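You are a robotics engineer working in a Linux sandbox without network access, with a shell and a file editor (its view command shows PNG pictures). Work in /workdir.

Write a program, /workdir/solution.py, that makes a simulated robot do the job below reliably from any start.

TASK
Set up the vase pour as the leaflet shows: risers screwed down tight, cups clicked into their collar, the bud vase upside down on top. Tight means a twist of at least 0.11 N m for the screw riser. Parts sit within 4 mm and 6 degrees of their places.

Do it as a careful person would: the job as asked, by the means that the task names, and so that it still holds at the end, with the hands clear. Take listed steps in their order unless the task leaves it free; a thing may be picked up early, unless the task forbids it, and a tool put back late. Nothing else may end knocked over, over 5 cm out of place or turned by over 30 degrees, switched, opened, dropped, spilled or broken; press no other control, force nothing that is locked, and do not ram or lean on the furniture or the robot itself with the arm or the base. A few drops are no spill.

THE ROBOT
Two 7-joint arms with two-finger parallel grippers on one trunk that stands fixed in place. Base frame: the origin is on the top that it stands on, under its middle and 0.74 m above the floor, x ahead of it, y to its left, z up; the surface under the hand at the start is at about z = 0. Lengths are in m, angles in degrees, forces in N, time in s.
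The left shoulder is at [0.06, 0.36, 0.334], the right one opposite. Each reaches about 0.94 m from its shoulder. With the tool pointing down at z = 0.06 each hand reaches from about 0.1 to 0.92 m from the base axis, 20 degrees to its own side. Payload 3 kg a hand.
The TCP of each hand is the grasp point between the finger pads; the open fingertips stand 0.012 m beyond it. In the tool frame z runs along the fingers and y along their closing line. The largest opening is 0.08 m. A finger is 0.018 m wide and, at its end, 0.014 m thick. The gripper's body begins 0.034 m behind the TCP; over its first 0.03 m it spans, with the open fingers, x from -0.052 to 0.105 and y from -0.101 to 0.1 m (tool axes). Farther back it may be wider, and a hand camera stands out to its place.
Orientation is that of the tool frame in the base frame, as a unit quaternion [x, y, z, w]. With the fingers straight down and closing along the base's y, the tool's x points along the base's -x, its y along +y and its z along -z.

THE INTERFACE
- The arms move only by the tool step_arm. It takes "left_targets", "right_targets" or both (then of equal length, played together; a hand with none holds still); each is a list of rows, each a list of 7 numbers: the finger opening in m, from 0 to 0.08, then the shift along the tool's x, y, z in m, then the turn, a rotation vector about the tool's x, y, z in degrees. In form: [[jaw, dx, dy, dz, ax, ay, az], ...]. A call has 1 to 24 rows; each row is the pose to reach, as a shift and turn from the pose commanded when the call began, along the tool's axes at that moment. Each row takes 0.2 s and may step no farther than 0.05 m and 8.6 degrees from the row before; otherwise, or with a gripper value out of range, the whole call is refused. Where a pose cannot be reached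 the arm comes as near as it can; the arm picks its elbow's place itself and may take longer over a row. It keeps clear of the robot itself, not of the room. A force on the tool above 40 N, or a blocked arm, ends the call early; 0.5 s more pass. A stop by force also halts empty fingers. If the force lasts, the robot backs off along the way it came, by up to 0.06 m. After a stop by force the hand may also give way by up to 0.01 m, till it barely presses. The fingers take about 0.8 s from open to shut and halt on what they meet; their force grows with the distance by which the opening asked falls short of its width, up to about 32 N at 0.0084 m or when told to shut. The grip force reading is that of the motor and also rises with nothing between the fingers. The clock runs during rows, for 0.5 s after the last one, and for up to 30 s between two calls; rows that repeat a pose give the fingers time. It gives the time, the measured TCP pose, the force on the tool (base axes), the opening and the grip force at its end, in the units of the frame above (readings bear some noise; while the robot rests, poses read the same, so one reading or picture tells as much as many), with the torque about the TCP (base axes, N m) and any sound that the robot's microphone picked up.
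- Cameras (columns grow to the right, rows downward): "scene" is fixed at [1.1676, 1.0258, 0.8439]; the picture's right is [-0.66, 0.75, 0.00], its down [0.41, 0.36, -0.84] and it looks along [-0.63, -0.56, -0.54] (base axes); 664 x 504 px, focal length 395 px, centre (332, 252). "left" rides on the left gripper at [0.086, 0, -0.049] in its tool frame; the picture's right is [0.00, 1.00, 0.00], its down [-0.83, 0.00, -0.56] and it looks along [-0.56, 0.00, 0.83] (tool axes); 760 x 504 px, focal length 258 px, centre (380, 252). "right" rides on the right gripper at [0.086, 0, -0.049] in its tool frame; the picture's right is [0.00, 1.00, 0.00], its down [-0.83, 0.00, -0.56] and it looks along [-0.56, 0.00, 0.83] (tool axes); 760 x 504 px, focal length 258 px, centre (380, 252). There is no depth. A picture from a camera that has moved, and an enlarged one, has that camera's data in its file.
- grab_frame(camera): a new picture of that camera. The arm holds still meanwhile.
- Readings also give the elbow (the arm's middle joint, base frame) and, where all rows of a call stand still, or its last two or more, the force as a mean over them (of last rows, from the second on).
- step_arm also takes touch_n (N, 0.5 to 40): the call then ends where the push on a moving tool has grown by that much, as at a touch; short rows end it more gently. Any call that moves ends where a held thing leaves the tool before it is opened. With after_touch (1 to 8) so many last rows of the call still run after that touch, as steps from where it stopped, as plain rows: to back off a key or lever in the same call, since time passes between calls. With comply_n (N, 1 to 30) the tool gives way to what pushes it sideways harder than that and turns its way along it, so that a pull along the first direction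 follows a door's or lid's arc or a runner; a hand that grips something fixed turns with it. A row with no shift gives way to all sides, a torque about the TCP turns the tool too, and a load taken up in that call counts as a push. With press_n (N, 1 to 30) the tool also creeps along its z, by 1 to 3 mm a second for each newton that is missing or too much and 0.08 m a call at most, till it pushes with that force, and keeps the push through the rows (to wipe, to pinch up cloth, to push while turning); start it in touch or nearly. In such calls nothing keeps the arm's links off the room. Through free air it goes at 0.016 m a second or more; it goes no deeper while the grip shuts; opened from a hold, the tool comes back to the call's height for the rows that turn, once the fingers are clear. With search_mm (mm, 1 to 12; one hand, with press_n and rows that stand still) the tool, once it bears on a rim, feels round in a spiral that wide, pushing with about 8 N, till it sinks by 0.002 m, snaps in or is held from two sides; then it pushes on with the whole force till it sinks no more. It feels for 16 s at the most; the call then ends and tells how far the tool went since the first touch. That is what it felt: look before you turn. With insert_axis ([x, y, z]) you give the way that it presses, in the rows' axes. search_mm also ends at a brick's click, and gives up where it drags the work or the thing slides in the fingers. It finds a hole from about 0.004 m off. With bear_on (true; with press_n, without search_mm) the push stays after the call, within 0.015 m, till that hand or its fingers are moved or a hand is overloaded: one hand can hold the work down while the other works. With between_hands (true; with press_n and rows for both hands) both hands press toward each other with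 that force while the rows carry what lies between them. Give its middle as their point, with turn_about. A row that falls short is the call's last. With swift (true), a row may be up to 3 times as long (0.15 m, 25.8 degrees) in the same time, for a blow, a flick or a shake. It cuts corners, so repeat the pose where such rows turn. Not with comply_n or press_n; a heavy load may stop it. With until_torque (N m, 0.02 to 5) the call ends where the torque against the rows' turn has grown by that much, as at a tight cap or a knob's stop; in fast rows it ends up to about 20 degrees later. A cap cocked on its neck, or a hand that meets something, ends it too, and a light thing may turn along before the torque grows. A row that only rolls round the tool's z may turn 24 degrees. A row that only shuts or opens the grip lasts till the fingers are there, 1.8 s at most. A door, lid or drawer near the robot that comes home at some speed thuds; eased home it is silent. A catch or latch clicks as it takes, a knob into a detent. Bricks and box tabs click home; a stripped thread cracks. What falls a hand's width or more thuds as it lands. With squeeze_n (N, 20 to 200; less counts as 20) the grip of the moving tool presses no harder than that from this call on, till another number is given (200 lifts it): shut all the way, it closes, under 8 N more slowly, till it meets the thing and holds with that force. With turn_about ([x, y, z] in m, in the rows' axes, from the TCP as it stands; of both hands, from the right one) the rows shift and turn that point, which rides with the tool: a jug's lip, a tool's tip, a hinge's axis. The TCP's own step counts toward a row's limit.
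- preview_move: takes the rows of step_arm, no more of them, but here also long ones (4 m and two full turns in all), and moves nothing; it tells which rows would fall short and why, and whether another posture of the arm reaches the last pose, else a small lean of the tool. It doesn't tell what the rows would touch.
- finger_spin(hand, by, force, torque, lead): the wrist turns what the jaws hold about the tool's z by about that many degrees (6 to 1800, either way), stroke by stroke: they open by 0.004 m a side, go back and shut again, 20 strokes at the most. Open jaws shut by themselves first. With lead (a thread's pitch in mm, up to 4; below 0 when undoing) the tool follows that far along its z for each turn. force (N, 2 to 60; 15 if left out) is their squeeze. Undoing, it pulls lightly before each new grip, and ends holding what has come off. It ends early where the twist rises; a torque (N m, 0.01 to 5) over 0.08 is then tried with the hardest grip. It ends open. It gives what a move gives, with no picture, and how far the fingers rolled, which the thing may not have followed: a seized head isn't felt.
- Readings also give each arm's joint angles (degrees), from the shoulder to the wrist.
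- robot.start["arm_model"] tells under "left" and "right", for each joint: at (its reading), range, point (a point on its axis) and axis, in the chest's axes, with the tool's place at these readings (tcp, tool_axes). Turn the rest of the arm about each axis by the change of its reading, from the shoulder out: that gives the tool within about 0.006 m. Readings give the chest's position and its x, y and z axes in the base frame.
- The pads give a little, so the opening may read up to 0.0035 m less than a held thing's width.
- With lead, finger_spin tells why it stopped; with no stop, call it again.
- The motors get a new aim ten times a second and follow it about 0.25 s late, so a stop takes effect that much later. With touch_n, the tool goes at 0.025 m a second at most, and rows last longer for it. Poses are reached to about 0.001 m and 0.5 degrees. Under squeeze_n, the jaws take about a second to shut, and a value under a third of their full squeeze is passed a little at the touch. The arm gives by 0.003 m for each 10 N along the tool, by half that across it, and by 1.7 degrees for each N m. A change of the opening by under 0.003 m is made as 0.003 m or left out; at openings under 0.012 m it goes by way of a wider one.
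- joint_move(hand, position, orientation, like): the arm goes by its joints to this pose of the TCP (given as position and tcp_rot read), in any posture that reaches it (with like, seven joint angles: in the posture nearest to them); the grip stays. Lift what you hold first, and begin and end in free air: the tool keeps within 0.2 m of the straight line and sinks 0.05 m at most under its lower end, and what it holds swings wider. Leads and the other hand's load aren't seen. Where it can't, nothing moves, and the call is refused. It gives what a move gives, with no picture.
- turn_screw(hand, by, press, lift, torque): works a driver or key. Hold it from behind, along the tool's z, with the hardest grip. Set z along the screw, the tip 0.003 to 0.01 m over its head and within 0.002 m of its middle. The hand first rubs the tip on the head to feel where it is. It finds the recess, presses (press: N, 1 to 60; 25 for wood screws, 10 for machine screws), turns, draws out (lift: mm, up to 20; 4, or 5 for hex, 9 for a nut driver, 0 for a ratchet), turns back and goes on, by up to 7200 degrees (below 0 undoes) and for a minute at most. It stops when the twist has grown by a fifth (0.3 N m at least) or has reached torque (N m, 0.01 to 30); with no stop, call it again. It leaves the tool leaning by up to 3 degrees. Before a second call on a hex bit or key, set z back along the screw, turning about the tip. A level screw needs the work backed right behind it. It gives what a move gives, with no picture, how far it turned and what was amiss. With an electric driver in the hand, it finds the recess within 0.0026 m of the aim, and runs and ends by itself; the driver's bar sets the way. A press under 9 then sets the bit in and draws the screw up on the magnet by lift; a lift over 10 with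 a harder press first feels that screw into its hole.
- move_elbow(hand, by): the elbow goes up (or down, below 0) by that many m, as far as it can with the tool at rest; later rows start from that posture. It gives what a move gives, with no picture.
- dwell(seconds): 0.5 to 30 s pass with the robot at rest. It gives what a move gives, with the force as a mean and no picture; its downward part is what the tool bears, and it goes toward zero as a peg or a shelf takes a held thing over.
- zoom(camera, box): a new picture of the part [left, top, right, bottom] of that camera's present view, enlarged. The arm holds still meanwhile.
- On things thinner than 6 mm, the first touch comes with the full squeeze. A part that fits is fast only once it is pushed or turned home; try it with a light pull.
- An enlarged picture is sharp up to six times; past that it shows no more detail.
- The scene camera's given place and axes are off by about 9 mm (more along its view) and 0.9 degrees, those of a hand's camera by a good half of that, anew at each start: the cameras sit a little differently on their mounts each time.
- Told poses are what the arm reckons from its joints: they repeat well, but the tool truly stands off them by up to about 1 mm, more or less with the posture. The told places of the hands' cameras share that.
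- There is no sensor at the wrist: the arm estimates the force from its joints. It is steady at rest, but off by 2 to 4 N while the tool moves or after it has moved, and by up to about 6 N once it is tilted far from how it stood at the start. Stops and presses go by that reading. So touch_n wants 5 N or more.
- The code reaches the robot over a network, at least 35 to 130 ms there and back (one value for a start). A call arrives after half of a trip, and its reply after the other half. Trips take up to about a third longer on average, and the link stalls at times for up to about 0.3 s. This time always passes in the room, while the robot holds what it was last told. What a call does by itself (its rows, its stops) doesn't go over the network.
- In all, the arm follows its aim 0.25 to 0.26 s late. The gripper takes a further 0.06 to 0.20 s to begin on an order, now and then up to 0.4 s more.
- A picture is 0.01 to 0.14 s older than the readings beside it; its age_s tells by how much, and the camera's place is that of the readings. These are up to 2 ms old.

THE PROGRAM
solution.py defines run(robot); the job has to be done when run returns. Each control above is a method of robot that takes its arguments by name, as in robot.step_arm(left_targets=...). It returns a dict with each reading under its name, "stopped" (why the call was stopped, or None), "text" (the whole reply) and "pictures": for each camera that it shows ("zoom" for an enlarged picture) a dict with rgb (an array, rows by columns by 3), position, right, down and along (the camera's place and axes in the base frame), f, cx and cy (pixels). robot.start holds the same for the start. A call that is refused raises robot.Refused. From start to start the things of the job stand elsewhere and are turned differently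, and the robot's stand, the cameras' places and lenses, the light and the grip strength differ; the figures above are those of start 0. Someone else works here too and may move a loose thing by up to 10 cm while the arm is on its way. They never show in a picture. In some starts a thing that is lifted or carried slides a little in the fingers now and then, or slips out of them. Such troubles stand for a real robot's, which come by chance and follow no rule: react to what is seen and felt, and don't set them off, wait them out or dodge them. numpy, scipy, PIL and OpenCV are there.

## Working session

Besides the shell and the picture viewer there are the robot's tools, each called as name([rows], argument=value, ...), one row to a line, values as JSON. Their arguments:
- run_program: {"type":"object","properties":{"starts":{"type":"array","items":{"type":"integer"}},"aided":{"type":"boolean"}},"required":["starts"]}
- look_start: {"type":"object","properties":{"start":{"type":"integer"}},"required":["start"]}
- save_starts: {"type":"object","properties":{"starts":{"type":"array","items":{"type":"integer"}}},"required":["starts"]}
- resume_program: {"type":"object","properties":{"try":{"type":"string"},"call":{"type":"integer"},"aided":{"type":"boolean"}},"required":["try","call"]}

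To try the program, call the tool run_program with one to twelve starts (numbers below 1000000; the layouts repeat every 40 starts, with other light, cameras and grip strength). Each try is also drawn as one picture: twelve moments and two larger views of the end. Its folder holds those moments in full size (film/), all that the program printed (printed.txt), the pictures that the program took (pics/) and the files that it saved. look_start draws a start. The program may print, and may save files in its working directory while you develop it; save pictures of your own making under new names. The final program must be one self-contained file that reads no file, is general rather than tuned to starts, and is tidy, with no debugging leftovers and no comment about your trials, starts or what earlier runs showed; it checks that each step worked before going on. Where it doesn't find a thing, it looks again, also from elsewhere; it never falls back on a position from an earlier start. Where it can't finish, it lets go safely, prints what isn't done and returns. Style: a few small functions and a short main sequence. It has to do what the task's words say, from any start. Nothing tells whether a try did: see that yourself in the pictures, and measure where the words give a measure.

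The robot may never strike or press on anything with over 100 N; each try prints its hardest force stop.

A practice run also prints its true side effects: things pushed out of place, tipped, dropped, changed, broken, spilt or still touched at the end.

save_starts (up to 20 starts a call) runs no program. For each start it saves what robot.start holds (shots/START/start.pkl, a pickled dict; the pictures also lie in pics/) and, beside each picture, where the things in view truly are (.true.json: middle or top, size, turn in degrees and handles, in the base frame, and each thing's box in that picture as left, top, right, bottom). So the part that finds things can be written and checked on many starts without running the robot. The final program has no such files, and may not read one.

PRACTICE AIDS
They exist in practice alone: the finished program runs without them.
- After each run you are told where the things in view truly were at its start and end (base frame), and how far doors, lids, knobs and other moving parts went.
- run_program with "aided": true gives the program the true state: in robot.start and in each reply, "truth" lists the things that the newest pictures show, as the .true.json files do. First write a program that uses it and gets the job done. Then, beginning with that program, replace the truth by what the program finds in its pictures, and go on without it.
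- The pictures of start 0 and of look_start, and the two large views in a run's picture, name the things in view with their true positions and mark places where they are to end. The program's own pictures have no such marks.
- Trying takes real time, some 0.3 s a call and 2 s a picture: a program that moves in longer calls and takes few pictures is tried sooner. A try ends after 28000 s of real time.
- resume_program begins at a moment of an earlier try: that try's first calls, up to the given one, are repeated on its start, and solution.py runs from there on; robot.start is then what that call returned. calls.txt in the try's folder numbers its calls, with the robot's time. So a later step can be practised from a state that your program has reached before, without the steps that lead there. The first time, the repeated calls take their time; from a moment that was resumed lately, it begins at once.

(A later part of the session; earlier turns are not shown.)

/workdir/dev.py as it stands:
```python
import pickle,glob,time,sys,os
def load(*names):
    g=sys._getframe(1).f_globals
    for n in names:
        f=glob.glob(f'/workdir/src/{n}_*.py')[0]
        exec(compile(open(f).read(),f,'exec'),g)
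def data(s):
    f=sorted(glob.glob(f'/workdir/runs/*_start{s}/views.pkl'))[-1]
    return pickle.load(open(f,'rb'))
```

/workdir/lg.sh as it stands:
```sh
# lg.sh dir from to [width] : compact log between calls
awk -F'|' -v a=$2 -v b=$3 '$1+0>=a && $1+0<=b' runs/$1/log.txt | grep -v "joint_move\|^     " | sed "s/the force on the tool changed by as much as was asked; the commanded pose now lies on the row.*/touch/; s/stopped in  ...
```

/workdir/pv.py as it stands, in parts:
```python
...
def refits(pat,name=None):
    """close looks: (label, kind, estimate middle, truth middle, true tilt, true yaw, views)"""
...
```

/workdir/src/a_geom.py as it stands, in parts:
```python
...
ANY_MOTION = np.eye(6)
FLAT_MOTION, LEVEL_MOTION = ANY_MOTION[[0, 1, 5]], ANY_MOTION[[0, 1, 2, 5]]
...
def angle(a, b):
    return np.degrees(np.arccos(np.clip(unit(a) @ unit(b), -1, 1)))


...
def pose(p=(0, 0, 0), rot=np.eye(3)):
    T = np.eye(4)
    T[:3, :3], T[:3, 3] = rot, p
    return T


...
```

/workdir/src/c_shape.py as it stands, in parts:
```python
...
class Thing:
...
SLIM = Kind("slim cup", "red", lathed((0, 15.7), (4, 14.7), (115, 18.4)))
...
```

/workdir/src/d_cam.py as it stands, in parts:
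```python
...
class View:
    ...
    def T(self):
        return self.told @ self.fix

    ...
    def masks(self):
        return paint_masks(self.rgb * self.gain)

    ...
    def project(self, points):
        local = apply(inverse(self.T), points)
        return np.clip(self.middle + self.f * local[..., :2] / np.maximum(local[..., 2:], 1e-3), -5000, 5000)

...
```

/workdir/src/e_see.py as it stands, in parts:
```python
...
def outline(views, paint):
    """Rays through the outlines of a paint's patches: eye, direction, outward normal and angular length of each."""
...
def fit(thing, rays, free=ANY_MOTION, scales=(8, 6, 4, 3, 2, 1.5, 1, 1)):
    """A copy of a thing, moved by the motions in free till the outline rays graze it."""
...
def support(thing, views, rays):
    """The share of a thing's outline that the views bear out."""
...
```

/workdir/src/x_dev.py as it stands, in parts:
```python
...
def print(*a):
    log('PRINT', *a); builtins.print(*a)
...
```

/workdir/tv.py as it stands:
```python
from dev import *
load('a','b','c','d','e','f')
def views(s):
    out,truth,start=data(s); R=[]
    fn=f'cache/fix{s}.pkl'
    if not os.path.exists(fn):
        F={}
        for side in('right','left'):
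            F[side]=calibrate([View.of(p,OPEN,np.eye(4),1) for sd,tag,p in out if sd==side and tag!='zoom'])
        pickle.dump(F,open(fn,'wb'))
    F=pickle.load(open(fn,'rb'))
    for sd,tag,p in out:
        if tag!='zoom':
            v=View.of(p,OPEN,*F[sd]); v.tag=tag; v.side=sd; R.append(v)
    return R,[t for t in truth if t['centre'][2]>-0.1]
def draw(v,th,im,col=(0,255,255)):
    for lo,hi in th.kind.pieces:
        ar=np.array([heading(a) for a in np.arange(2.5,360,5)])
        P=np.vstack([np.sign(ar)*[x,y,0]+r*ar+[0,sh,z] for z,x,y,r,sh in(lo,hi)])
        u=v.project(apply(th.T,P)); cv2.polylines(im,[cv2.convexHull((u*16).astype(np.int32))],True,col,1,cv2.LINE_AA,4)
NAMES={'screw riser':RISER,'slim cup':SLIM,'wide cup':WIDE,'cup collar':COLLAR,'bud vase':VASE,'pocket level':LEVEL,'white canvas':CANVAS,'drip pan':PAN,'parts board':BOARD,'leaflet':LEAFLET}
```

```bash
cd /workdir; grep -E "STEP|PRINT|plan |refit|top at|lowered|hold |carry|laid" runs/025_start6/log.txt | awk '/STEP 5/{f=1} f' | cut -c1-170 | head -70; ls runs/025_start6 | grep state
```

```text
249|1038 === STEP 5 canvas cpu 53
260|1052 refit canvas [646.7 262.9 42.9] tilt 0.0 yaw 100.1 | err [0.7 -0.1 -2.1] tilt 0 yaw 100.0 sup 0.94 moved [0.4 0.0 0.6]
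260|1052 carry 0.115 turn 70 [('[607.5 175.6 34.6]', 5, -0.09), ('[686.6 351.2 35.1]', 25, -0.42)]
291|1114 laid canvas [567.7 -53.7 52.9] tilt 0.2 yaw 170.0 | err [-78.3 -316.7 7.9] tilt 0 yaw 100.0 place [567.9 -53.6 56.0]
301|1125 refit canvas [567.8 -51.9 56.1] tilt 0.0 yaw 170.2 | err [0.8 1.1 -0.9] tilt 0 yaw 170.0 sup 0.89 moved [0.1 1.9 3.1]
301|1125 === STEP 6 level cpu 62
309|1134 refit level [557.7 -220.6 24.9] tilt 0.0 yaw 156.2 | err [0.7 1.4 1.9] tilt 0 yaw -23.0 sup 0.90 moved [-0.9 0.8 -1.0]
309|1134 PRINT Setback: no room to handle the level
309|1134 === STEP 6 level cpu 63
313|1139 refit level [557.6 -221.1 25.1] tilt 0.0 yaw 156.1 | err [0.6 0.9 2.1] tilt 0 yaw -23.0 sup 0.79 moved [-0.1 -0.4 2.6]
317|1144 refit slim cup [551.2 -276.4 26.0] tilt 88.6 yaw -41.0 | err [1.2 0.6 0.0] tilt 89 yaw 49.0 sup 0.91 moved [0.2 -0.2 -0.4]
317|1144 plan right slim cup tool tilt 1 cam z 0.02 pitch 90 at [574.1 -296.4 29.6]
325|1158 hold slim cup d 0.0 [0.0 0.0 0.0] rot 0 TRUE slide [0.0 -0.2 0.2] off [-1.1 0.4 0.6] tilt 88
329|1167 hold slim cup d 0.0 [0.0 0.0 0.0] rot 0 TRUE slide [0.2 0.5 -0.0] off [-0.9 1.0 0.6] tilt 90
332|1173 lowered, above goal 0.3
344|1188 refit level [557.6 -221.0 25.0] tilt 0.0 yaw 156.2 | err [0.6 1.0 2.0] tilt 0 yaw -23.0 sup 0.90 moved [-0.0 0.0 2.5]
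344|1188 PRINT Setback: no room to handle the level
344|1188 === STEP 6 level cpu 70
348|1191 refit level [557.6 -221.3 23.3] tilt 0.0 yaw 156.4 | err [0.6 0.7 0.3] tilt 0 yaw -23.0 sup 0.88 moved [0.0 -0.2 0.8]
352|1195 refit collar [566.3 -417.0 20.4] tilt 0.0 yaw -104.6 | err [0.3 -0.0 -1.6] tilt 0 yaw -4.0 sup 0.90 moved [-1.4 0.8 -2.2]
352|1195 plan right collar tool tilt 0 cam z -0.00 pitch 0 at [566.3 -417.0 36.5]
360|1206 hold collar d 0.0 [0.0 0.0 0.0] rot 0 TRUE slide [0.5 -0.5 0.3] off [0.2 0.1 -0.4] tilt 0
363|1211 hold collar d 0.0 [0.0 0.0 0.0] rot 0 TRUE slide [0.4 0.1 -0.0] off [0.6 0.2 -0.4] tilt 0
366|1217 lowered, above goal -0.4
377|1230 refit level [557.6 -220.8 24.3] tilt 0.0 yaw 156.4 | err [0.6 1.2 1.3] tilt 0 yaw -23.0 sup 0.88 moved [0.0 0.5 1.8]
377|1230 PRINT Setback: no room to handle the level
377|1230 === STEP 6 level cpu 75
381|1234 refit level [558.0 -220.7 25.1] tilt 0.0 yaw 156.1 | err [1.0 1.3 2.1] tilt 0 yaw -23.0 sup 0.91 moved [0.4 0.0 2.6]
385|1239 refit slim cup [526.6 -309.0 26.4] tilt 88.6 yaw -149.4 | err [0.6 -0.0 0.4] tilt 89 yaw -60.0 sup 0.93 moved [1.3 1.5 -0.7]
385|1239 plan right slim cup tool tilt 6 cam z -0.11 pitch 82 at [516.0 -315.3 24.1]
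393|1253 hold slim cup d 0.0 [0.0 0.0 0.0] rot 0 TRUE slide [-0.4 0.0 -0.2] off [-0.2 -0.2 -0.7] tilt 89
396|1256 hold slim cup d 0.0 [0.0 0.0 0.0] rot 0 TRUE slide [0.1 -0.0 1.2] off [-0.1 -0.2 0.5] tilt 90
399|1263 lowered, above goal -1.3
411|1277 refit level [557.4 -221.3 25.0] tilt 0.0 yaw 156.1 | err [0.4 0.7 2.0] tilt 0 yaw -23.0 sup 0.90 moved [-0.6 -0.5 2.5]
411|1277 PRINT Setback: no room to handle the level
411|1277 === STEP 6 level cpu 83
415|1281 refit level [557.6 -221.3 24.9] tilt 0.0 yaw 156.1 | err [0.6 0.7 1.9] tilt 0 yaw -23.0 sup 0.90 moved [0.2 0.0 2.4]
419|1287 refit collar [676.9 -429.2 21.5] tilt 0.0 yaw -91.9 | err [0.9 0.8 -0.5] tilt 0 yaw -18.0 sup 0.90 moved [1.0 0.9 0.4]
419|1287 plan right collar tool tilt 0 cam z -0.00 pitch 0 at [676.9 -429.2 36.5]
427|1298 hold collar d 0.0 [0.0 0.0 0.0] rot 0 TRUE slide [0.6 0.6 0.5] off [0.6 0.3 -0.6] tilt 0
430|1302 hold collar d 0.0 [0.0 0.0 0.0] rot 0 TRUE slide [-0.1 -0.4 0.0] off [0.5 -0.1 -0.6] tilt 0
433|1309 lowered, above goal -0.6
444|1322 refit level [558.0 -220.8 26.7] tilt 0.0 yaw 156.0 | err [1.0 1.2 3.7] tilt 0 yaw -23.0 sup 0.88 moved [0.4 0.5 4.2]
444|1322 PRINT Setback: no room to handle the level
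444|1322 === STEP 6 level cpu 89
448|1326 refit level [557.5 -220.4 23.5] tilt 0.0 yaw 156.3 | err [0.5 1.6 0.5] tilt 0 yaw -23.0 sup 0.89 moved [-0.4 0.3 -3.3]
452|1330 refit slim cup [510.5 -324.8 26.9] tilt 88.6 yaw -150.0 | err [0.5 0.2 0.9] tilt 89 yaw -60.0 sup 0.90 moved [0.4 0.0 1.1]
452|1330 plan right slim cup tool tilt 14 cam z -0.24 pitch 75 at [499.1 -331.4 29.1]
460|1344 hold slim cup d 0.0 [0.0 0.0 0.0] rot 0 TRUE slide [-0.6 0.5 0.2] off [-0.2 0.1 -0.3] tilt 89
463|1348 hold slim cup d 0.0 [0.0 0.0 0.0] rot 0 TRUE slide [-0.0 0.5 -0.1] off [-0.2 0.6 -0.4] tilt 90
466|1354 lowered, above goal -1.1
478|1369 refit level [557.7 -221.0 24.0] tilt 0.0 yaw 156.4 | err [0.7 1.0 1.0] tilt 0 yaw -23.0 sup 0.89 moved [0.2 -0.6 1.5]
478|1369 PRINT Setback: no room to handle the level
478|1369 === STEP 6 level cpu 97
482|1374 refit level [557.7 -221.1 24.6] tilt 0.0 yaw 156.1 | err [0.7 0.9 1.6] tilt 0 yaw -23.0 sup 0.91 moved [-0.0 -0.1 2.1]
486|1380 refit collar [675.1 -429.8 21.7] tilt 0.0 yaw -13.7 | err [0.1 0.2 -0.3] tilt 0 yaw 14.0 sup 0.89 moved [-0.0 0.3 0.8]
486|1380 plan right collar tool tilt 0 cam z -0.00 pitch 0 at [675.1 -429.8 36.5]
493|1393 PRINT Setback: the collar is no longer in the fingers
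493|1393 === STEP 6 level cpu 98
510|1415 refit wide cup [483.3 172.3 47.3] tilt 0.0 yaw 122.3 | err [0.3 -0.7 0.3] tilt 0 yaw 154.0 sup 0.82 moved [0.4 0.1 0.2]
510|1415 refit vase [363.5 295.1 27.8] tilt 92.1 yaw 7.4 | err [0.5 -1.9 -0.2] tilt 88 yaw 100.0 sup 0.73 moved [0.3 -0.4 -0.5]
510|1415 refit level [558.5 -221.1 25.3] tilt 0.0 yaw 156.1 | err [1.5 0.9 2.3] tilt 0 yaw -23.0 sup 0.79 moved [0.8 -0.0 2.8]
510|1415 refit slim cup [509.4 -323.7 26.1] tilt 88.6 yaw -179.8 | err [-0.6 0.3 0.1] tilt 89 yaw -90.0 sup 0.88 moved [-0.4 0.8 0.2]
510|1415 refit canvas [567.8 -51.4 56.1] tilt 0.0 yaw 170.1 | err [0.8 1.6 -0.9] tilt 0 yaw 170.0 sup 0.87 moved [-0.7 0.3 0.1]
518|1426 refit level [557.7 -221.2 24.6] tilt 0.0 yaw 156.1 | err [0.7 0.8 1.6] tilt 0 yaw -23.0 sup 0.90 moved [-0.8 -0.1 -0.7]
518|1426 PRINT Setback: no room to handle the level
518|1426 === STEP 6 level cpu 102
522|1431 refit level [557.5 -221.2 23.3] tilt 0.0 yaw 156.4 | err [0.5 0.8 0.3] tilt 0 yaw -23.0 sup 0.89 moved [-0.2 -0.0 0.8]
526|1435 refit collar [680.6 -334.9 21.5] tilt 0.0 yaw -152.4 | err [0.6 0.1 -0.5] tilt 0 yaw 19.0 sup 0.88 moved [-1.3 -0.3 0.3]
526|1435 plan right collar tool tilt 0 cam z -0.00 pitch 0 at [680.6 -334.9 36.5]
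state_1_call84.pkl
state_2_call128.pkl
state_3_call174.pkl
state_4_call249.pkl
state_5_call301.pkl
state_s_call40.pkl
state_s_call510.pkl
```

View /workdir/runs/025_start6/film.png

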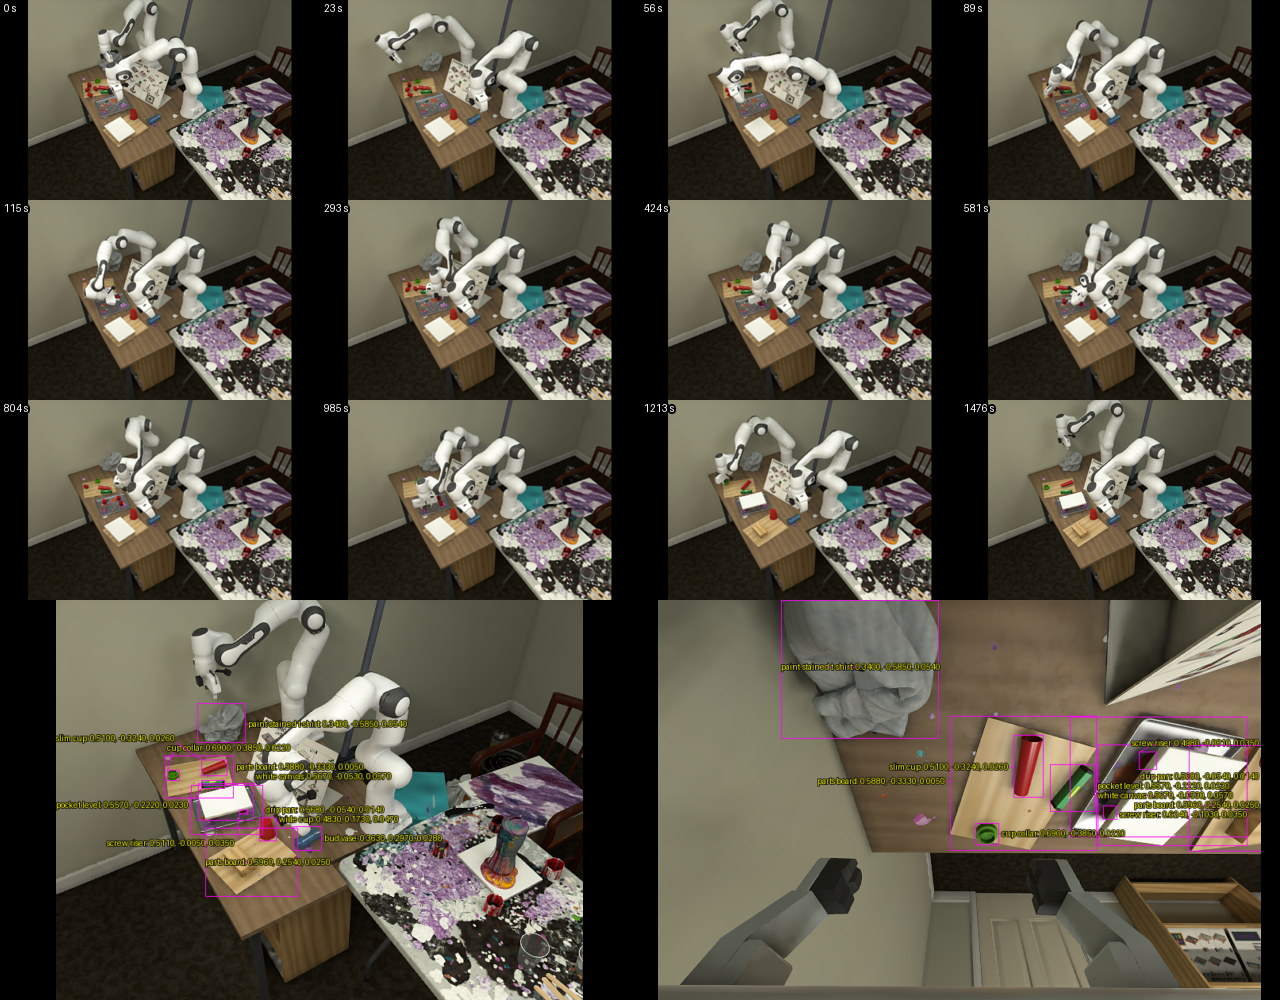

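```bash
cd /workdir && for s in 0 3 4; do echo "== $s"; grep -E "STEP|PRINT|plan |hold |carry|laid|lowered" runs/025_start$s/log.txt | grep -vE "hold .* d 0.0 .*TRUE slide \[-?[01]\.. -?[01]\.. -?[01]\..\]" | cut -c1-150 | awk '/STEP/{split($0,a," "); printf "[%s %s] ", a[1], a[5]; next} /lowered/{printf "(%s) ", $NF; next} {print}' | cut -c1-230; done
```

```text
== 0
[0|0 riser] 48|89 plan right riser tool tilt 38 cam z 0.61 pitch 53 at [672.9 -377.8 29.3]
(0.9) 76|136 plan right riser tool tilt 0 cam z -0.00 pitch 0 at [646.1 -355.7 34.0]
(-0.7) [109|351 riser] 118|362 plan right riser tool tilt 30 cam z -0.50 pitch 60 at [573.8 -398.3 29.5]
130|387 hold riser d 1.0 [0.0 0.0 1.0] rot 0 TRUE slide [-0.9 -1.0 0.7] off [-0.2 -0.4 0.1] tilt 0
(6.8) (-0.3) [153|598 riser] 162|609 plan right riser tool tilt 30 cam z -0.50 pitch 60 at [663.3 -276.0 29.3]
(-0.7) [196|832 riser] 205|843 plan right riser tool tilt 23 cam z -0.38 pitch 67 at [594.6 -269.0 29.6]
213|859 hold riser d 1.3 [0.8 0.0 2.6] rot 9 TRUE slide [0.3 -0.5 0.1] off [-0.4 -0.6 -1.6] tilt 90
(1.6) 233|895 plan right riser tool tilt 0 cam z -0.00 pitch 0 at [628.0 -344.0 34.0]
(1.8) [264|1103 canvas] 275|1117 carry 0.09 turn 114 [('[526.2 227.6 35.0]', 15, -0.26), ('[639.0 382.0 35.0]', 15, -0.26)]
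306|1178 laid canvas [521.9 0.8 52.5] tilt 0.0 yaw -158.0 | err [-61.1 -302.2 7.5] tilt 0 yaw 88.0 place [522.9 1.1 56.0]
[316|1192 level] 324|1199 plan right level tool tilt 0 cam z 0.00 pitch 0 at [599.9 -212.3 28.0]
331|1210 PRINT Setback: the level is no longer in the fingers
[331|1210 level] 356|1243 plan right level tool tilt 0 cam z -0.00 pitch 0 at [600.3 -211.9 28.0]
(0.3) [378|1277 wide] 389|1292 plan left wide cup tool tilt 0 cam z -0.00 pitch 0 at [394.0 334.2 70.0]
401|1314 hold wide cup d 2.0 [0.0 0.0 2.0] rot 0 TRUE slide [-0.2 0.3 2.4] off [-1.6 -0.2 -0.6] tilt 0
(-0.2) [411|1329 collar] 420|1342 plan right collar tool tilt 0 cam z -0.00 pitch 0 at [472.7 -363.6 36.5]
(0.1) (-0.0) [469|1417 slim] 477|1427 plan right slim cup tool tilt 21 cam z 0.36 pitch 67 at [512.3 -226.0 29.0]
486|1444 PRINT Setback: the right hand was held up
[486|1444 slim] 487|1445 PRINT Setback: the slim cup is no longer in the fingers
[487|1445 slim] 514|1481 plan right slim cup tool tilt 21 cam z 0.36 pitch 67 at [467.5 -220.7 29.0]
(1.6) [552|1544 vase] 566|1564 plan left vase tool tilt 10 cam z 0.17 pitch 82 at [377.5 503.9 24.5]
(-1.5) 
== 3
[0|0 riser] 50|86 PRINT Setback: no room to handle the riser
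[50|86 riser] 54|91 plan right riser tool tilt 19 cam z 0.32 pitch 90 at [648.1 -106.3 24.0]
(0.0) 81|130 plan right riser tool tilt 38 cam z -0.61 pitch 53 at [700.0 -316.9 29.2]
(0.4) [116|347 riser] 125|357 plan right riser tool tilt 30 cam z 0.50 pitch 60 at [497.3 -185.0 29.2]
(0.1) 152|398 plan right riser tool tilt 0 cam z -0.00 pitch 0 at [479.0 -192.4 34.0]
(6.6) (-0.4) [184|616 riser] 193|627 plan right riser tool tilt 23 cam z -0.38 pitch 67 at [618.9 -241.9 29.6]
204|645 PRINT Setback: the riser is no longer in the fingers
[204|645 riser] 227|677 plan right riser tool tilt 30 cam z -0.50 pitch 60 at [566.9 -231.6 29.5]
239|702 hold riser d 25.0 [-21.6 0.0 12.5] rot 0 TRUE slide [8.9 -0.7 19.5] off [30.9 -0.6 7.6] tilt 28
239|702 PRINT Setback: the riser has slid in the fingers
[239|702 riser] 245|714 hold riser d 5.4 [2.0 0.0 5.0] rot 0 TRUE slide [0.1 0.6 -0.4] off [29.0 0.1 2.2] tilt 28
245|714 PRINT Setback: the riser has slid in the fingers
[245|714 riser] (-9.1) 282|763 plan right riser tool tilt 0 cam z -0.00 pitch 0 at [471.3 -192.2 34.0]
(-1.0) [315|986 riser] 324|996 plan right riser tool tilt 30 cam z -0.50 pitch 60 at [616.7 -245.2 29.5]
334|1010 hold riser d 10.6 [5.2 0.0 12.7] rot 12 TRUE slide [6.1 -0.9 13.0] off [1.4 -0.7 0.8] tilt 75
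(13.1) 339|1018 PRINT Setback: the riser has slid in the fingers
[339|1018 riser] 363|1049 plan right riser tool tilt 30 cam z -0.50 pitch 60 at [618.8 -245.2 29.5]
(-0.0) [401|1276 canvas] 412|1291 PRINT Setback: no room to carry the canvas
[412|1291 canvas] 416|1316 plan left wide cup tool tilt 0 cam z -0.00 pitch 0 at [459.1 292.6 70.0]
(-0.8) 440|1356 carry 0.09 turn -2 [('[571.0 276.3 35.4]', 15, 0.26), ('[683.3 432.8 37.5]', 25, -0.42)]
468|1412 laid canvas [560.5 59.3 63.0] tilt 0.5 yaw 86.6 | err [-64.5 -294.7 18.0] tilt 0 yaw 89.0 place [560.3 58.1 56.0]
[478|1428 level] 486|1437 plan right level tool tilt 0 cam z -0.00 pitch 0 at [704.4 -217.4 28.0]
(-0.6) [508|1468 wide] 519|1483 plan left wide cup tool tilt 0 cam z -0.00 pitch 0 at [436.3 515.0 61.0]
(-0.9) [540|1520 collar] 550|1533 plan right collar tool tilt 0 cam z -0.00 pitch 0 at [534.7 -310.1 36.5]
(-0.4) [585|1588 slim] 594|1598 plan right slim cup tool tilt 21 cam z 0.36 pitch 67 at [560.3 -151.8 29.1]
(-0.9) (-0.2) [647|1684 vase] 662|1705 plan left vase tool tilt 17 cam z 0.29 pitch 75 at [339.4 342.4 24.5]
(1.9) 
== 4
[0|0 riser] 48|85 PRINT Setback: no room to handle the riser
[48|85 riser] 52|89 plan right riser tool tilt 0 cam z -0.00 pitch 90 at [597.1 -89.3 20.7]
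(1.1) 78|126 plan right riser tool tilt 23 cam z -0.38 pitch 67 at [476.9 -223.0 24.8]
93|154 hold riser d 0.0 [0.0 0.0 0.0] rot 0 TRUE slide [2.6 -1.7 -0.2] off [1.3 -1.2 -0.0] tilt 1
(5.7) (-1.5) [117|356 riser] 126|368 plan right riser tool tilt 30 cam z 0.50 pitch 60 at [634.5 -301.7 29.4]
(0.3) 153|410 plan right riser tool tilt 0 cam z -0.00 pitch 0 at [571.3 -326.4 34.0]
156|413 PRINT Setback: the riser has moved
[156|413 riser] 179|443 plan right riser tool tilt 0 cam z -0.00 pitch 0 at [611.8 -286.6 34.0]
(-1.2) [210|656 riser] 219|666 plan right riser tool tilt 30 cam z -0.50 pitch 60 at [700.0 -279.9 29.5]
(6.6) (-0.7) [256|888 riser] 265|897 plan right riser tool tilt 30 cam z -0.50 pitch 60 at [561.0 -228.5 29.5]
274|912 hold riser d 2.2 [0.6 0.0 3.4] rot 6 TRUE slide [0.5 -0.1 -0.1] off [0.5 1.0 -2.9] tilt 90
(6.5) (-1.4) [302|1128 canvas] 313|1144 PRINT Setback: no room to carry the canvas
[313|1144 canvas] 317|1169 PRINT Setback: the vase has moved
[317|1169 canvas] 346|1210 carry 0.09 turn -2 [('[587.8 303.9 36.8]', 25, -0.42), ('[688.8 467.8 34.7]', 15, -0.26)]
374|1263 laid canvas [547.0 64.6 53.1] tilt 0.3 yaw 90.9 | err [-92.0 -320.4 8.1] tilt 0 yaw 93.0 place [546.5 64.7 56.0]
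[384|1276 level] 392|1284 plan right level tool tilt 0 cam z 0.00 pitch 0 at [693.9 -209.3 28.0]
(0.3) [414|1316 wide] 425|1332 plan left wide cup tool tilt 10 cam z 0.17 pitch 10 at [377.5 447.1 61.0]
437|1354 hold wide cup d 1.0 [0.0 0.0 1.0] rot 0 TRUE slide [-0.1 0.3 1.4] off [-0.4 0.1 -0.6] tilt 1
(-0.7) [446|1367 collar] 456|1379 plan right collar tool tilt 0 cam z -0.00 pitch 0 at [671.3 -129.9 36.5]
465|1393 PRINT Setback: the right hand was held up
[465|1393 collar] 466|1394 PRINT Setback: the collar is no longer in the fingers
[466|1394 collar] 493|1432 plan right collar tool tilt 0 cam z -0.00 pitch 0 at [671.2 -129.0 36.5]
(-0.6) [527|1486 slim] 536|1497 plan right slim cup tool tilt 14 cam z -0.24 pitch 75 at [528.2 -157.1 24.2]
(-0.8) (1.0) [588|1581 vase] 602|1601 plan left vase tool tilt 17 cam z 0.29 pitch 75 at [384.0 303.5 24.6]
(-0.5) 
```

```bash
cd /workdir && grep -B8 -A3 "held up" runs/025_start0/log.txt | cut -c1-420; echo; grep -B8 -A3 "held up" runs/025_start4/log.txt | cut -c1-420
```

```text
477|1427 plan right slim cup tool tilt 21 cam z 0.36 pitch 67 at [512.3 -226.0 29.0]
478|1432    step_arm  r [472.2 -137.1 181.8] w51.7 F[-0.8, 1.1, 1.3]  
479|1435    joint_move  r [514.0 -203.6 84.6] w51.7 F[0.7, 0.0, 1.8]  
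481|1438    step_arm {'touch_n': 8} r [512.1 -227.0 29.4] w51.7 F[0.3, -0.8, 1.8]  
482|1440    step_arm {'squeeze_n': 20} r [512.1 -226.9 29.5] w33.1 F[0.2, -0.8, 1.8]  
484|1441    step_arm  r [512.1 -227.2 59.4] w33.1 F[0.7, -1.6, -0.7]  
485|1441 hold slim cup d 0.0 [0.0 0.0 0.0] rot 0 TRUE slide [-0.2 -0.0 -0.2] off [0.1 -0.0 0.4] tilt 89
486|1444    step_arm  r [511.7 -226.8 129.2] w27.4 F[0.6, -1.8, -1.2] ['stopped in row 7 (right hand): the held thing left the tool; the commanded pose is now the measured one'] 
486|1444 PRINT Setback: the right hand was held up
486|1444 === STEP 9 slim cup cpu 92
487|1445    step_arm  r [511.3 -226.5 159.8] w0.0 F[-0.3, -1.5, -1.6]  
487|1445 PRINT Setback: the slim cup is no longer in the fingers

456|1379 plan right collar tool tilt 0 cam z -0.00 pitch 0 at [671.3 -129.9 36.5]
457|1381    step_arm  r [677.0 -9.1 149.9] w69.0 F[0.5, 3.1, -0.2]  
458|1383    joint_move  r [671.1 -130.1 96.7] w69.0 F[1.1, 0.6, 0.5]  
460|1386    step_arm {'touch_n': 8} r [671.0 -129.9 36.4] w69.0 F[0.2, 1.3, 1.5]  
461|1388    step_arm {'squeeze_n': 20} r [671.0 -129.9 36.1] w38.4 F[0.4, 1.4, 1.6]  
463|1390    step_arm  r [670.8 -129.7 66.1] w38.4 F[0.8, 2.3, -0.5]  
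464|1390 hold collar d 0.0 [0.0 0.0 0.0] rot 0 TRUE slide [0.1 -0.3 0.0] off [-0.8 0.2 -0.9] tilt 0
465|1393    step_arm  r [671.1 -129.8 121.7] w23.7 F[-0.1, -1.2, -0.2] ['stopped in row 5 (right hand): the held thing left the tool; the commanded pose is now the measured one'] 
465|1393 PRINT Setback: the right hand was held up
465|1393 === STEP 8 collar cpu 107
466|1394    step_arm  r [670.5 -130.2 151.4] w0.0 F[1.0, 1.0, -0.3]  
466|1394 PRINT Setback: the collar is no longer in the fingers
```

```bash
cd /workdir && for s in 4 0 3; do echo "== $s"; grep -E "STEP|refit|pan drip|pan pan|top at|lowered" runs/025_start$s/log.txt | awk '/STEP 5/{f=1} f' | grep -vE "riser" | awk '{printf "%s\n",$0}' | sed -E 's/ tilt [0-9.]+ yaw [-0-9.]+ \| / /; s/ tilt [0-9]+ yaw [-0-9.]+ sup/ s/; s/moved.*//' | cut -c1-100 | awk -v s=$s '{ if ($0 ~ /refit/) { match($0,/\[[^]]*\]/); split(substr($0,RSTART+1,RLENGTH-2),p," "); if (p[3]<52) next } print }'; done
```

```text
== 4
302|1128 === STEP 5 canvas cpu 63
307|1134 pan pan [546.4 65.4 10.0] err [-0.6 0.4 -0.0] tilt 0 yaw 91.0
313|1144 === STEP 5 canvas cpu 83
317|1169 === STEP 5 canvas cpu 83
335|1193 pan pan [545.9 65.8 10.0] err [-1.1 0.8 -0.0] tilt 0 yaw 91.0
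340|1200 pan pan [546.5 64.7 10.0] err [-0.5 -0.3 -0.0] tilt 0 yaw 91.0
380|1272 pan pan [546.8 64.5 10.0] err [-0.2 -0.5 -0.0] tilt 0 yaw 91.0
384|1276 refit canvas [545.6 65.2 54.4] err [-0.4 0.2 -2.6] s 0.87 
384|1276 === STEP 6 level cpu 93
388|1280 pan pan [547.3 64.9 10.0] err [0.3 -0.1 -0.0] tilt 0 yaw 91.0
407|1308 lowered, above goal 0.3
414|1316 refit level [547.4 -14.7 76.9] err [-0.6 -0.7 -2.1] s 0.92 
414|1316 === STEP 7 wide cup cpu 96
421|1327 pan pan [545.6 65.9 10.0] err [-1.4 0.9 -0.0] tilt 0 yaw 91.0
440|1361 lowered, above goal -0.7
446|1367 refit wide cup [545.1 65.7 103.8] err [-0.9 -0.3 1.8] s 0.88 
446|1367 === STEP 8 collar cpu 103
452|1376 refit wide cup [545.7 65.9 101.3] err [-0.3 -0.1 -0.7] s 0.90 
465|1393 === STEP 8 collar cpu 107
466|1394 === STEP 8 collar cpu 107
484|1418 pan pan [545.8 65.4 10.0] err [-1.2 0.4 -0.0] tilt 0 yaw 91.0
484|1418 refit canvas [545.1 66.8 56.8] err [-0.9 1.8 -0.2] s 0.68 
484|1418 refit level [547.5 -14.3 78.0] err [-0.5 -0.3 -1.0] s 0.84 
484|1418 refit wide cup [545.6 66.8 102.8] err [-0.4 0.8 0.8] s 0.78 
489|1426 refit wide cup [546.1 65.8 100.9] err [0.1 -0.2 -1.1] s 0.89 
508|1461 lowered, above goal -0.6
515|1472 top at 155.6
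527|1486 refit collar [547.6 65.7 140.6] err [0.6 -0.3 -1.4] s 0.88 
527|1486 === STEP 9 slim cup cpu 114
531|1490 refit collar [547.5 66.0 140.6] err [0.5 0.0 -1.4] s 0.91 
551|1529 lowered, above goal -0.8
561|1544 top at 258.6
572|1558 refit slim cup [547.3 68.4 201.9] err [0.3 1.4 0.9] s 0.73 
581|1572 lowered, above goal 1.0
588|1581 refit slim cup [545.9 63.3 201.8] err [0.9 1.3 0.8] s 0.73 
588|1581 === STEP 10 vase cpu 121
596|1593 refit collar [544.4 62.3 143.5] err [-0.6 0.3 1.5] s 0.66 
621|1650 lowered, above goal -0.5
630|1662 refit vase [545.8 63.6 212.6] err [-1.2 -0.4 -1.4] s 0.81 
== 0
264|1103 === STEP 5 canvas cpu 60
269|1109 pan pan [522.9 1.1 10.0] err [-0.1 0.1 -0.0] tilt 0 yaw -158.0
312|1187 pan pan [523.0 1.3 10.0] err [-0.0 0.3 -0.0] tilt 0 yaw -158.0
316|1192 refit canvas [521.4 1.7 57.2] err [0.4 0.7 0.2] s 0.92 
316|1192 === STEP 6 level cpu 68
320|1195 pan pan [522.9 1.1 10.0] err [-0.1 0.1 -0.0] tilt 0 yaw -158.0
331|1210 === STEP 6 level cpu 69
348|1232 pan pan [522.1 1.1 10.0] err [-0.9 0.1 -0.0] tilt 0 yaw -158.0
348|1232 refit canvas [521.5 1.6 56.4] err [0.5 0.6 -0.6] s 0.91 
352|1238 pan pan [522.7 1.1 10.0] err [-0.3 0.1 -0.0] tilt 0 yaw -158.0
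371|1267 lowered, above goal 0.3
378|1277 refit level [596.0 30.8 80.5] err [-0.0 -0.2 1.5] s 0.90 
378|1277 === STEP 7 wide cup cpu 74
385|1286 pan pan [522.4 1.3 10.0] err [-0.6 0.3 -0.0] tilt 0 yaw -158.0
404|1321 lowered, above goal -0.2
411|1329 refit wide cup [523.2 2.2 103.9] err [0.2 1.2 1.9] s 0.91 
411|1329 === STEP 8 collar cpu 81
416|1337 refit wide cup [523.5 1.7 104.0] err [0.5 0.7 2.0] s 0.91 
436|1372 lowered, above goal 0.1
443|1384 top at 156.9
453|1396 refit collar [524.6 2.6 144.3] err [0.6 0.6 2.3] s 0.91 
462|1409 lowered, above goal -0.0
469|1417 refit collar [522.2 1.9 143.9] err [0.2 -0.1 1.9] s 0.93 
469|1417 === STEP 9 slim cup cpu 87
473|1421 refit collar [522.3 1.9 143.9] err [0.3 -0.1 1.9] s 0.93 
486|1444 === STEP 9 slim cup cpu 92
487|1445 === STEP 9 slim cup cpu 92
505|1468 pan pan [521.9 1.3 10.0] err [-1.1 0.3 -0.0] tilt 0 yaw -158.0
505|1468 refit canvas [521.6 1.4 56.2] err [-0.4 0.4 -0.8] s 0.66 
505|1468 refit level [596.5 31.1 79.9] err [0.5 0.1 0.9] s 0.72 
505|1468 refit wide cup [522.3 2.9 102.0] err [0.3 0.9 0.0] s 0.46 
505|1468 refit collar [522.1 2.4 142.3] err [0.1 0.4 0.3] s 0.73 
510|1475 refit collar [522.2 1.9 143.8] err [0.2 -0.1 1.8] s 0.92 
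531|1515 lowered, above goal 1.6
541|1530 top at 260.1
552|1544 refit slim cup [523.7 1.7 202.9] err [1.7 -0.3 1.9] s 0.73 
552|1544 === STEP 10 vase cpu 100
562|1560 refit collar [522.5 2.9 143.9] err [0.5 0.9 1.9] s 0.66 
585|1617 lowered, above goal -1.5
594|1629 refit vase [522.3 4.7 213.8] err [-0.7 0.7 -0.2] s 0.82 
== 3
401|1276 === STEP 5 canvas cpu 78
406|1281 pan pan [560.4 58.3 10.0] err [0.4 0.3 -0.0] tilt 0 yaw 87.0
412|1291 === STEP 5 canvas cpu 99
428|1338 lowered, above goal -0.8
435|1349 pan pan [560.3 58.1 10.0] err [0.3 0.1 -0.0] tilt 0 yaw 87.0
474|1423 pan pan [560.3 58.4 10.0] err [0.3 0.4 -0.0] tilt 0 yaw 87.0
478|1428 refit canvas [560.7 59.7 56.4] err [0.7 0.7 -0.6] s 0.77 
478|1428 === STEP 6 level cpu 116
482|1432 pan pan [560.5 58.5 10.0] err [0.5 0.5 -0.0] tilt 0 yaw 87.0
501|1461 lowered, above goal -0.6
508|1468 refit level [555.2 -20.5 78.3] err [0.2 0.5 -0.7] s 0.90 
508|1468 === STEP 7 wide cup cpu 119
515|1479 pan pan [561.5 57.1 10.0] err [1.5 -0.9 -0.0] tilt 0 yaw 87.0
534|1514 lowered, above goal -0.9
540|1520 refit wide cup [561.6 57.0 103.4] err [1.6 -0.0 1.4] s 0.74 
540|1520 === STEP 8 collar cpu 124
546|1529 refit wide cup [560.6 58.4 102.2] err [0.6 1.4 0.2] s 0.85 
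566|1563 lowered, above goal -0.4
573|1575 top at 156.6
585|1588 refit collar [559.9 58.8 142.5] err [-0.1 -0.2 0.5] s 0.90 
585|1588 === STEP 9 slim cup cpu 128
589|1591 refit collar [559.9 59.0 142.5] err [-0.1 -0.0 0.5] s 0.91 
610|1633 lowered, above goal -0.9
620|1648 top at 259.5
632|1662 refit slim cup [561.7 61.4 203.3] err [1.7 1.4 2.3] s 0.68 
640|1676 lowered, above goal -0.2
647|1684 refit slim cup [560.9 58.9 203.2] err [0.9 1.9 2.2] s 0.72 
647|1684 === STEP 10 vase cpu 136
656|1698 refit collar [561.6 56.3 143.3] err [1.6 -0.7 1.3] s 0.67 
681|1757 lowered, above goal 1.9
690|1768 refit vase [562.4 55.9 213.1] err [1.4 -1.1 -0.9] s 0.83 
```

```bash
cd /workdir && bash lg.sh runs/025_start4 545 588 150 | cut -c1-170; python3 - <<'E'
import pickle,glob,numpy as np
for s in (4,0,3):
  for f in sorted(glob.glob(f'runs/025_start{s}/state_[5-9]*')+glob.glob(f'runs/025_start{s}/state_10*'),key=lambda f:int(f.split('call')[-1][:-4])):
    st=pickle.load(open(f,'rb')); print(f[5:],(st['pan'][:2,3]*1000).round(1),[(n,(T[:2,3]*1000).round(1).tolist()) for n,T,h in st['built'][4:5]])
E
```

```text
025_start4/state_5_call384.pkl [546.8  64.5] [('canvas', [545.6, 65.2])]
025_start4/state_6_call414.pkl [547.3  64.9] [('canvas', [545.6, 65.0])]
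025_start4/state_7_call446.pkl [545.6  65.9] [('canvas', [544.8, 65.8])]
025_start4/state_8_call527.pkl [545.8  65.4] [('canvas', [545.4, 64.6])]
025_start4/state_9_call588.pkl [545.8  65.4] [('canvas', [545.9, 65.1])]
025_start4/state_10_call630.pkl [545.8  65.4] [('canvas', [545.1, 66.6])]
025_start0/state_5_call316.pkl [523.    1.3] [('canvas', [521.4, 1.7])]
025_start0/state_6_call378.pkl [522.7   1.1] [('canvas', [521.3, 1.4])]
025_start0/state_7_call411.pkl [522.4   1.3] [('canvas', [521.2, 2.1])]
025_start0/state_8_call469.pkl [522.4   1.3] [('canvas', [521.8, 1.5])]
025_start0/state_9_call552.pkl [521.9   1.3] [('canvas', [521.8, 1.4])]
025_start0/state_10_call594.pkl [521.9   1.3] [('canvas', [521.4, 2.5])]
025_start3/state_5_call478.pkl [560.3  58.4] [('canvas', [560.7, 59.7])]
025_start3/state_6_call508.pkl [560.5  58.5] [('canvas', [560.5, 59.4])]
025_start3/state_7_call540.pkl [561.5  57.1] [('canvas', [561.6, 59.3])]
025_start3/state_8_call585.pkl [561.5  57.1] [('canvas', [560.6, 59.7])]
025_start3/state_9_call647.pkl [561.5  57.1] [('canvas', [560.5, 59.3])]
025_start3/state_10_call690.pkl [561.5  57.1] [('canvas', [561.6, 59.8])]awk: fatal: cannot open file `runs/runs/025_start4/log.txt' for reading: No such file or directory
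```

```bash
cd /workdir && bash lg.sh 025_start4 544 588 170
```

```text
544|1511 hold slim cup d 0.0 [0.0 0.0 0.0] rot 0 TRUE slide [-0.2 0.1 0.2] off [-0.8 0.8 0.4] tilt 89
545|1516 s  r [528.1 -156.8 230.9] w33.1 F[0.7, 0.0, -0.6]  
546|1521 s  r [547.8 67.4 244.5] w34.3 F[0.3, 1.8, 1.7]  
547|1522 s  r [545.6 68.1 244.0] w34.9 F[0.1, 2.2, 2.4]  
548|1522 hold slim cup d 0.0 [0.0 0.0 0.0] rot 0 TRUE slide [1.3 -1.3 1.6] off [0.5 -0.6 2.0] tilt 0
549|1524 s  r [546.8 68.2 243.8] w34.9 F[-0.6, 2.1, 2.6]  
550|1528 s {'touch_n': 5} r [547.0 68.0 213.4] w34.9 F[-0.2, 1.7, 3.2] ["STOP 18: touch
551|1529 s {'touch_n': 5} r [546.7 67.0 213.2] w34.9 F[-0.3, 2.1, 2.9] ["STOP 3: touch
551|1529 lowered, above goal -0.8
552|1530 s  r [546.7 67.0 213.1] w51.0 F[-0.3, 2.3, 2.0]  
553|1532 s  r [574.7 16.9 229.2] w51.0 F[-0.5, 1.7, 2.3]  
554|1534 s  r [574.4 17.0 228.8] w22.9 F[-1.0, 1.8, 2.0]  
555|1536 s  r [575.2 17.3 330.1] w22.9 F[0.2, 2.3, 1.9]  
558|1540 s  r [547.6 65.0 306.6] w22.9 F[1.8, 0.5, 0.6]  
559|1540 s  r [547.4 65.8 281.5] w22.9 F[1.6, 1.1, 0.7]  
560|1543 s {'touch_n': 5} r [547.6 65.5 270.6] w22.9 F[0.7, 1.9, 1.1] ["STOP 9: touch
561|1544 s {'touch_n': 5} r [548.0 66.0 270.6] w22.9 F[0.4, 1.5, 1.1] ["STOP 3: touch
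561|1544 top at 258.6
562|1545 s  r [547.7 65.6 270.5] w22.9 F[0.5, 1.6, 5.4]  
563|1546 s  r [548.2 66.1 270.3] w22.9 F[-0.4, 0.8, 10.4]  
564|1548 s  r [548.5 66.0 270.2] w22.9 F[-0.9, 0.6, 15.6]  
565|1549 s  r [548.6 66.6 269.3] w22.9 F[-1.2, -0.7, 18.8] ['heard: snap'] 
566|1551 s  r [547.5 65.7 288.4] w22.9 F[0.7, 1.4, -0.1]  
567|1552 s  r [548.6 65.7 330.7] w22.9 F[-0.2, 1.2, 0.3]  
568|1553 s  r [548.7 65.6 330.5] w79.6 F[-0.4, 1.3, 0.4]  
572|1558 refit slim cup [547.3 68.4 201.9] tilt 3.3 yaw -100.1 | err [0.3 1.4 0.9] tilt 0 yaw -151.0 sup 0.73 moved [-0.2 2.4 -0.1]
573|1561 s  r [465.9 141.2 358.1] w51.6 F[0.0, 0.5, -1.2]  
575|1565 s {'touch_n': 8} r [547.3 68.5 243.4] w51.6 F[0.5, 1.6, -0.4]  
576|1567 s {'squeeze_n': 20} r [547.3 68.5 243.4] w37.5 F[0.4, 1.5, -0.3]  
577|1568 s  r [547.3 68.5 246.0] w37.5 F[0.1, 1.6, -0.4]  
578|1569 s  r [546.0 65.3 245.2] w37.5 F[0.5, 1.6, 0.2]  
579|1570 s  r [545.8 64.4 245.1] w37.5 F[0.6, 1.3, 0.7]  
580|1571 s {'touch_n': 5} r [545.5 65.1 243.4] w37.5 F[1.0, 0.6, 1.6] ["STOP 4: touch
581|1572 s {'touch_n': 5} r [545.7 65.1 243.4] w37.5 F[0.7, 0.9, 1.8] ["STOP 3: touch
581|1572 lowered, above goal 1.0
582|1574 s  r [545.7 65.1 243.3] w51.4 F[0.8, 1.0, 1.2]  
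583|1576 s  r [545.2 65.2 303.0] w51.4 F[0.6, 1.8, -0.4]  
584|1577 s  r [545.1 65.2 303.0] w80.0 F[0.6, 1.8, -0.6]  
588|1581 refit slim cup [545.9 63.3 201.8] tilt 2.8 yaw -103.0 | err [0.9 1.3 0.8] tilt 0 yaw -151.0 sup 0.73 moved [0.3 -2.0 -0.1]
588|1581 === STEP 10 vase cpu 121
```

```bash
cd /workdir && cat > t40.py <<'E'
from pv import *
R=[r for r in refits('025_start[034]','slim cup') if r['est'][2]>0.19]
ims=[]
for r in R:
    V=r['views']; rays=outline(V,'red'); th=Thing(SLIM,pose(r['truth']))
    a=fit(th,rays,LEVEL_MOTION); b=fit(th,rays,ANY_MOTION)
    print(r['label'],'upright err',((a.middle-r['truth'])*1000).round(1),'%.2f'%support(a,V,rays),'free',((b.middle-r['truth'])*1000).round(1),'%.2f'%support(b,V,rays),'tilt %.1f'%angle(b.axis,Z))
    if len(ims)<4:
      for v in V:
        c=v.project(r['truth']).astype(int); im=(v.rgb*v.gain).clip(0,255).astype(np.uint8); k=3
        im=cv2.resize(im,None,fx=k,fy=k,interpolation=cv2.INTER_CUBIC)
        for ct in cv2.findContours(v.masks['red'],cv2.RETR_LIST,cv2.CHAIN_APPROX_NONE)[0]:
            for p in ct[:,0]: im[p[1]*k+1,p[0]*k+1]=(255,255,0)
        cv2.polylines(im,[cv2.convexHull((v.project(th.skin)*k+1).astype(np.int32))],True,(0,255,255),1)
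        im=np.pad(im,((300,300),(300,300),(0,0))); ims.append(im[c[1]*k+100:c[1]*k+500,c[0]*k+100:c[0]*k+500])
Image.fromarray(np.vstack([np.hstack(ims[:2]),np.hstack(ims[2:4])])).save('m.png')
E
python3 t40.py
```

```text
025_start0:552 upright err [ 0.8 -0.1  1.9] 0.68 free [ 1.8 -0.4  1.9] 0.73 tilt 1.5
025_start3:632 upright err [1.6 0.1 2.2] 0.60 free [1.7 1.5 2.3] 0.69 tilt 3.4
025_start3:647 upright err [1.  0.4 2. ] 0.62 free [1.  1.8 2.2] 0.71 tilt 3.4
025_start4:572 upright err [ 0.1 -0.1  0.7] 0.67 free [0.3 1.4 0.9] 0.73 tilt 3.4
025_start4:588 upright err [ 0.7 -0.   0.5] 0.67 free [1.  1.2 0.8] 0.72 tilt 2.7
```

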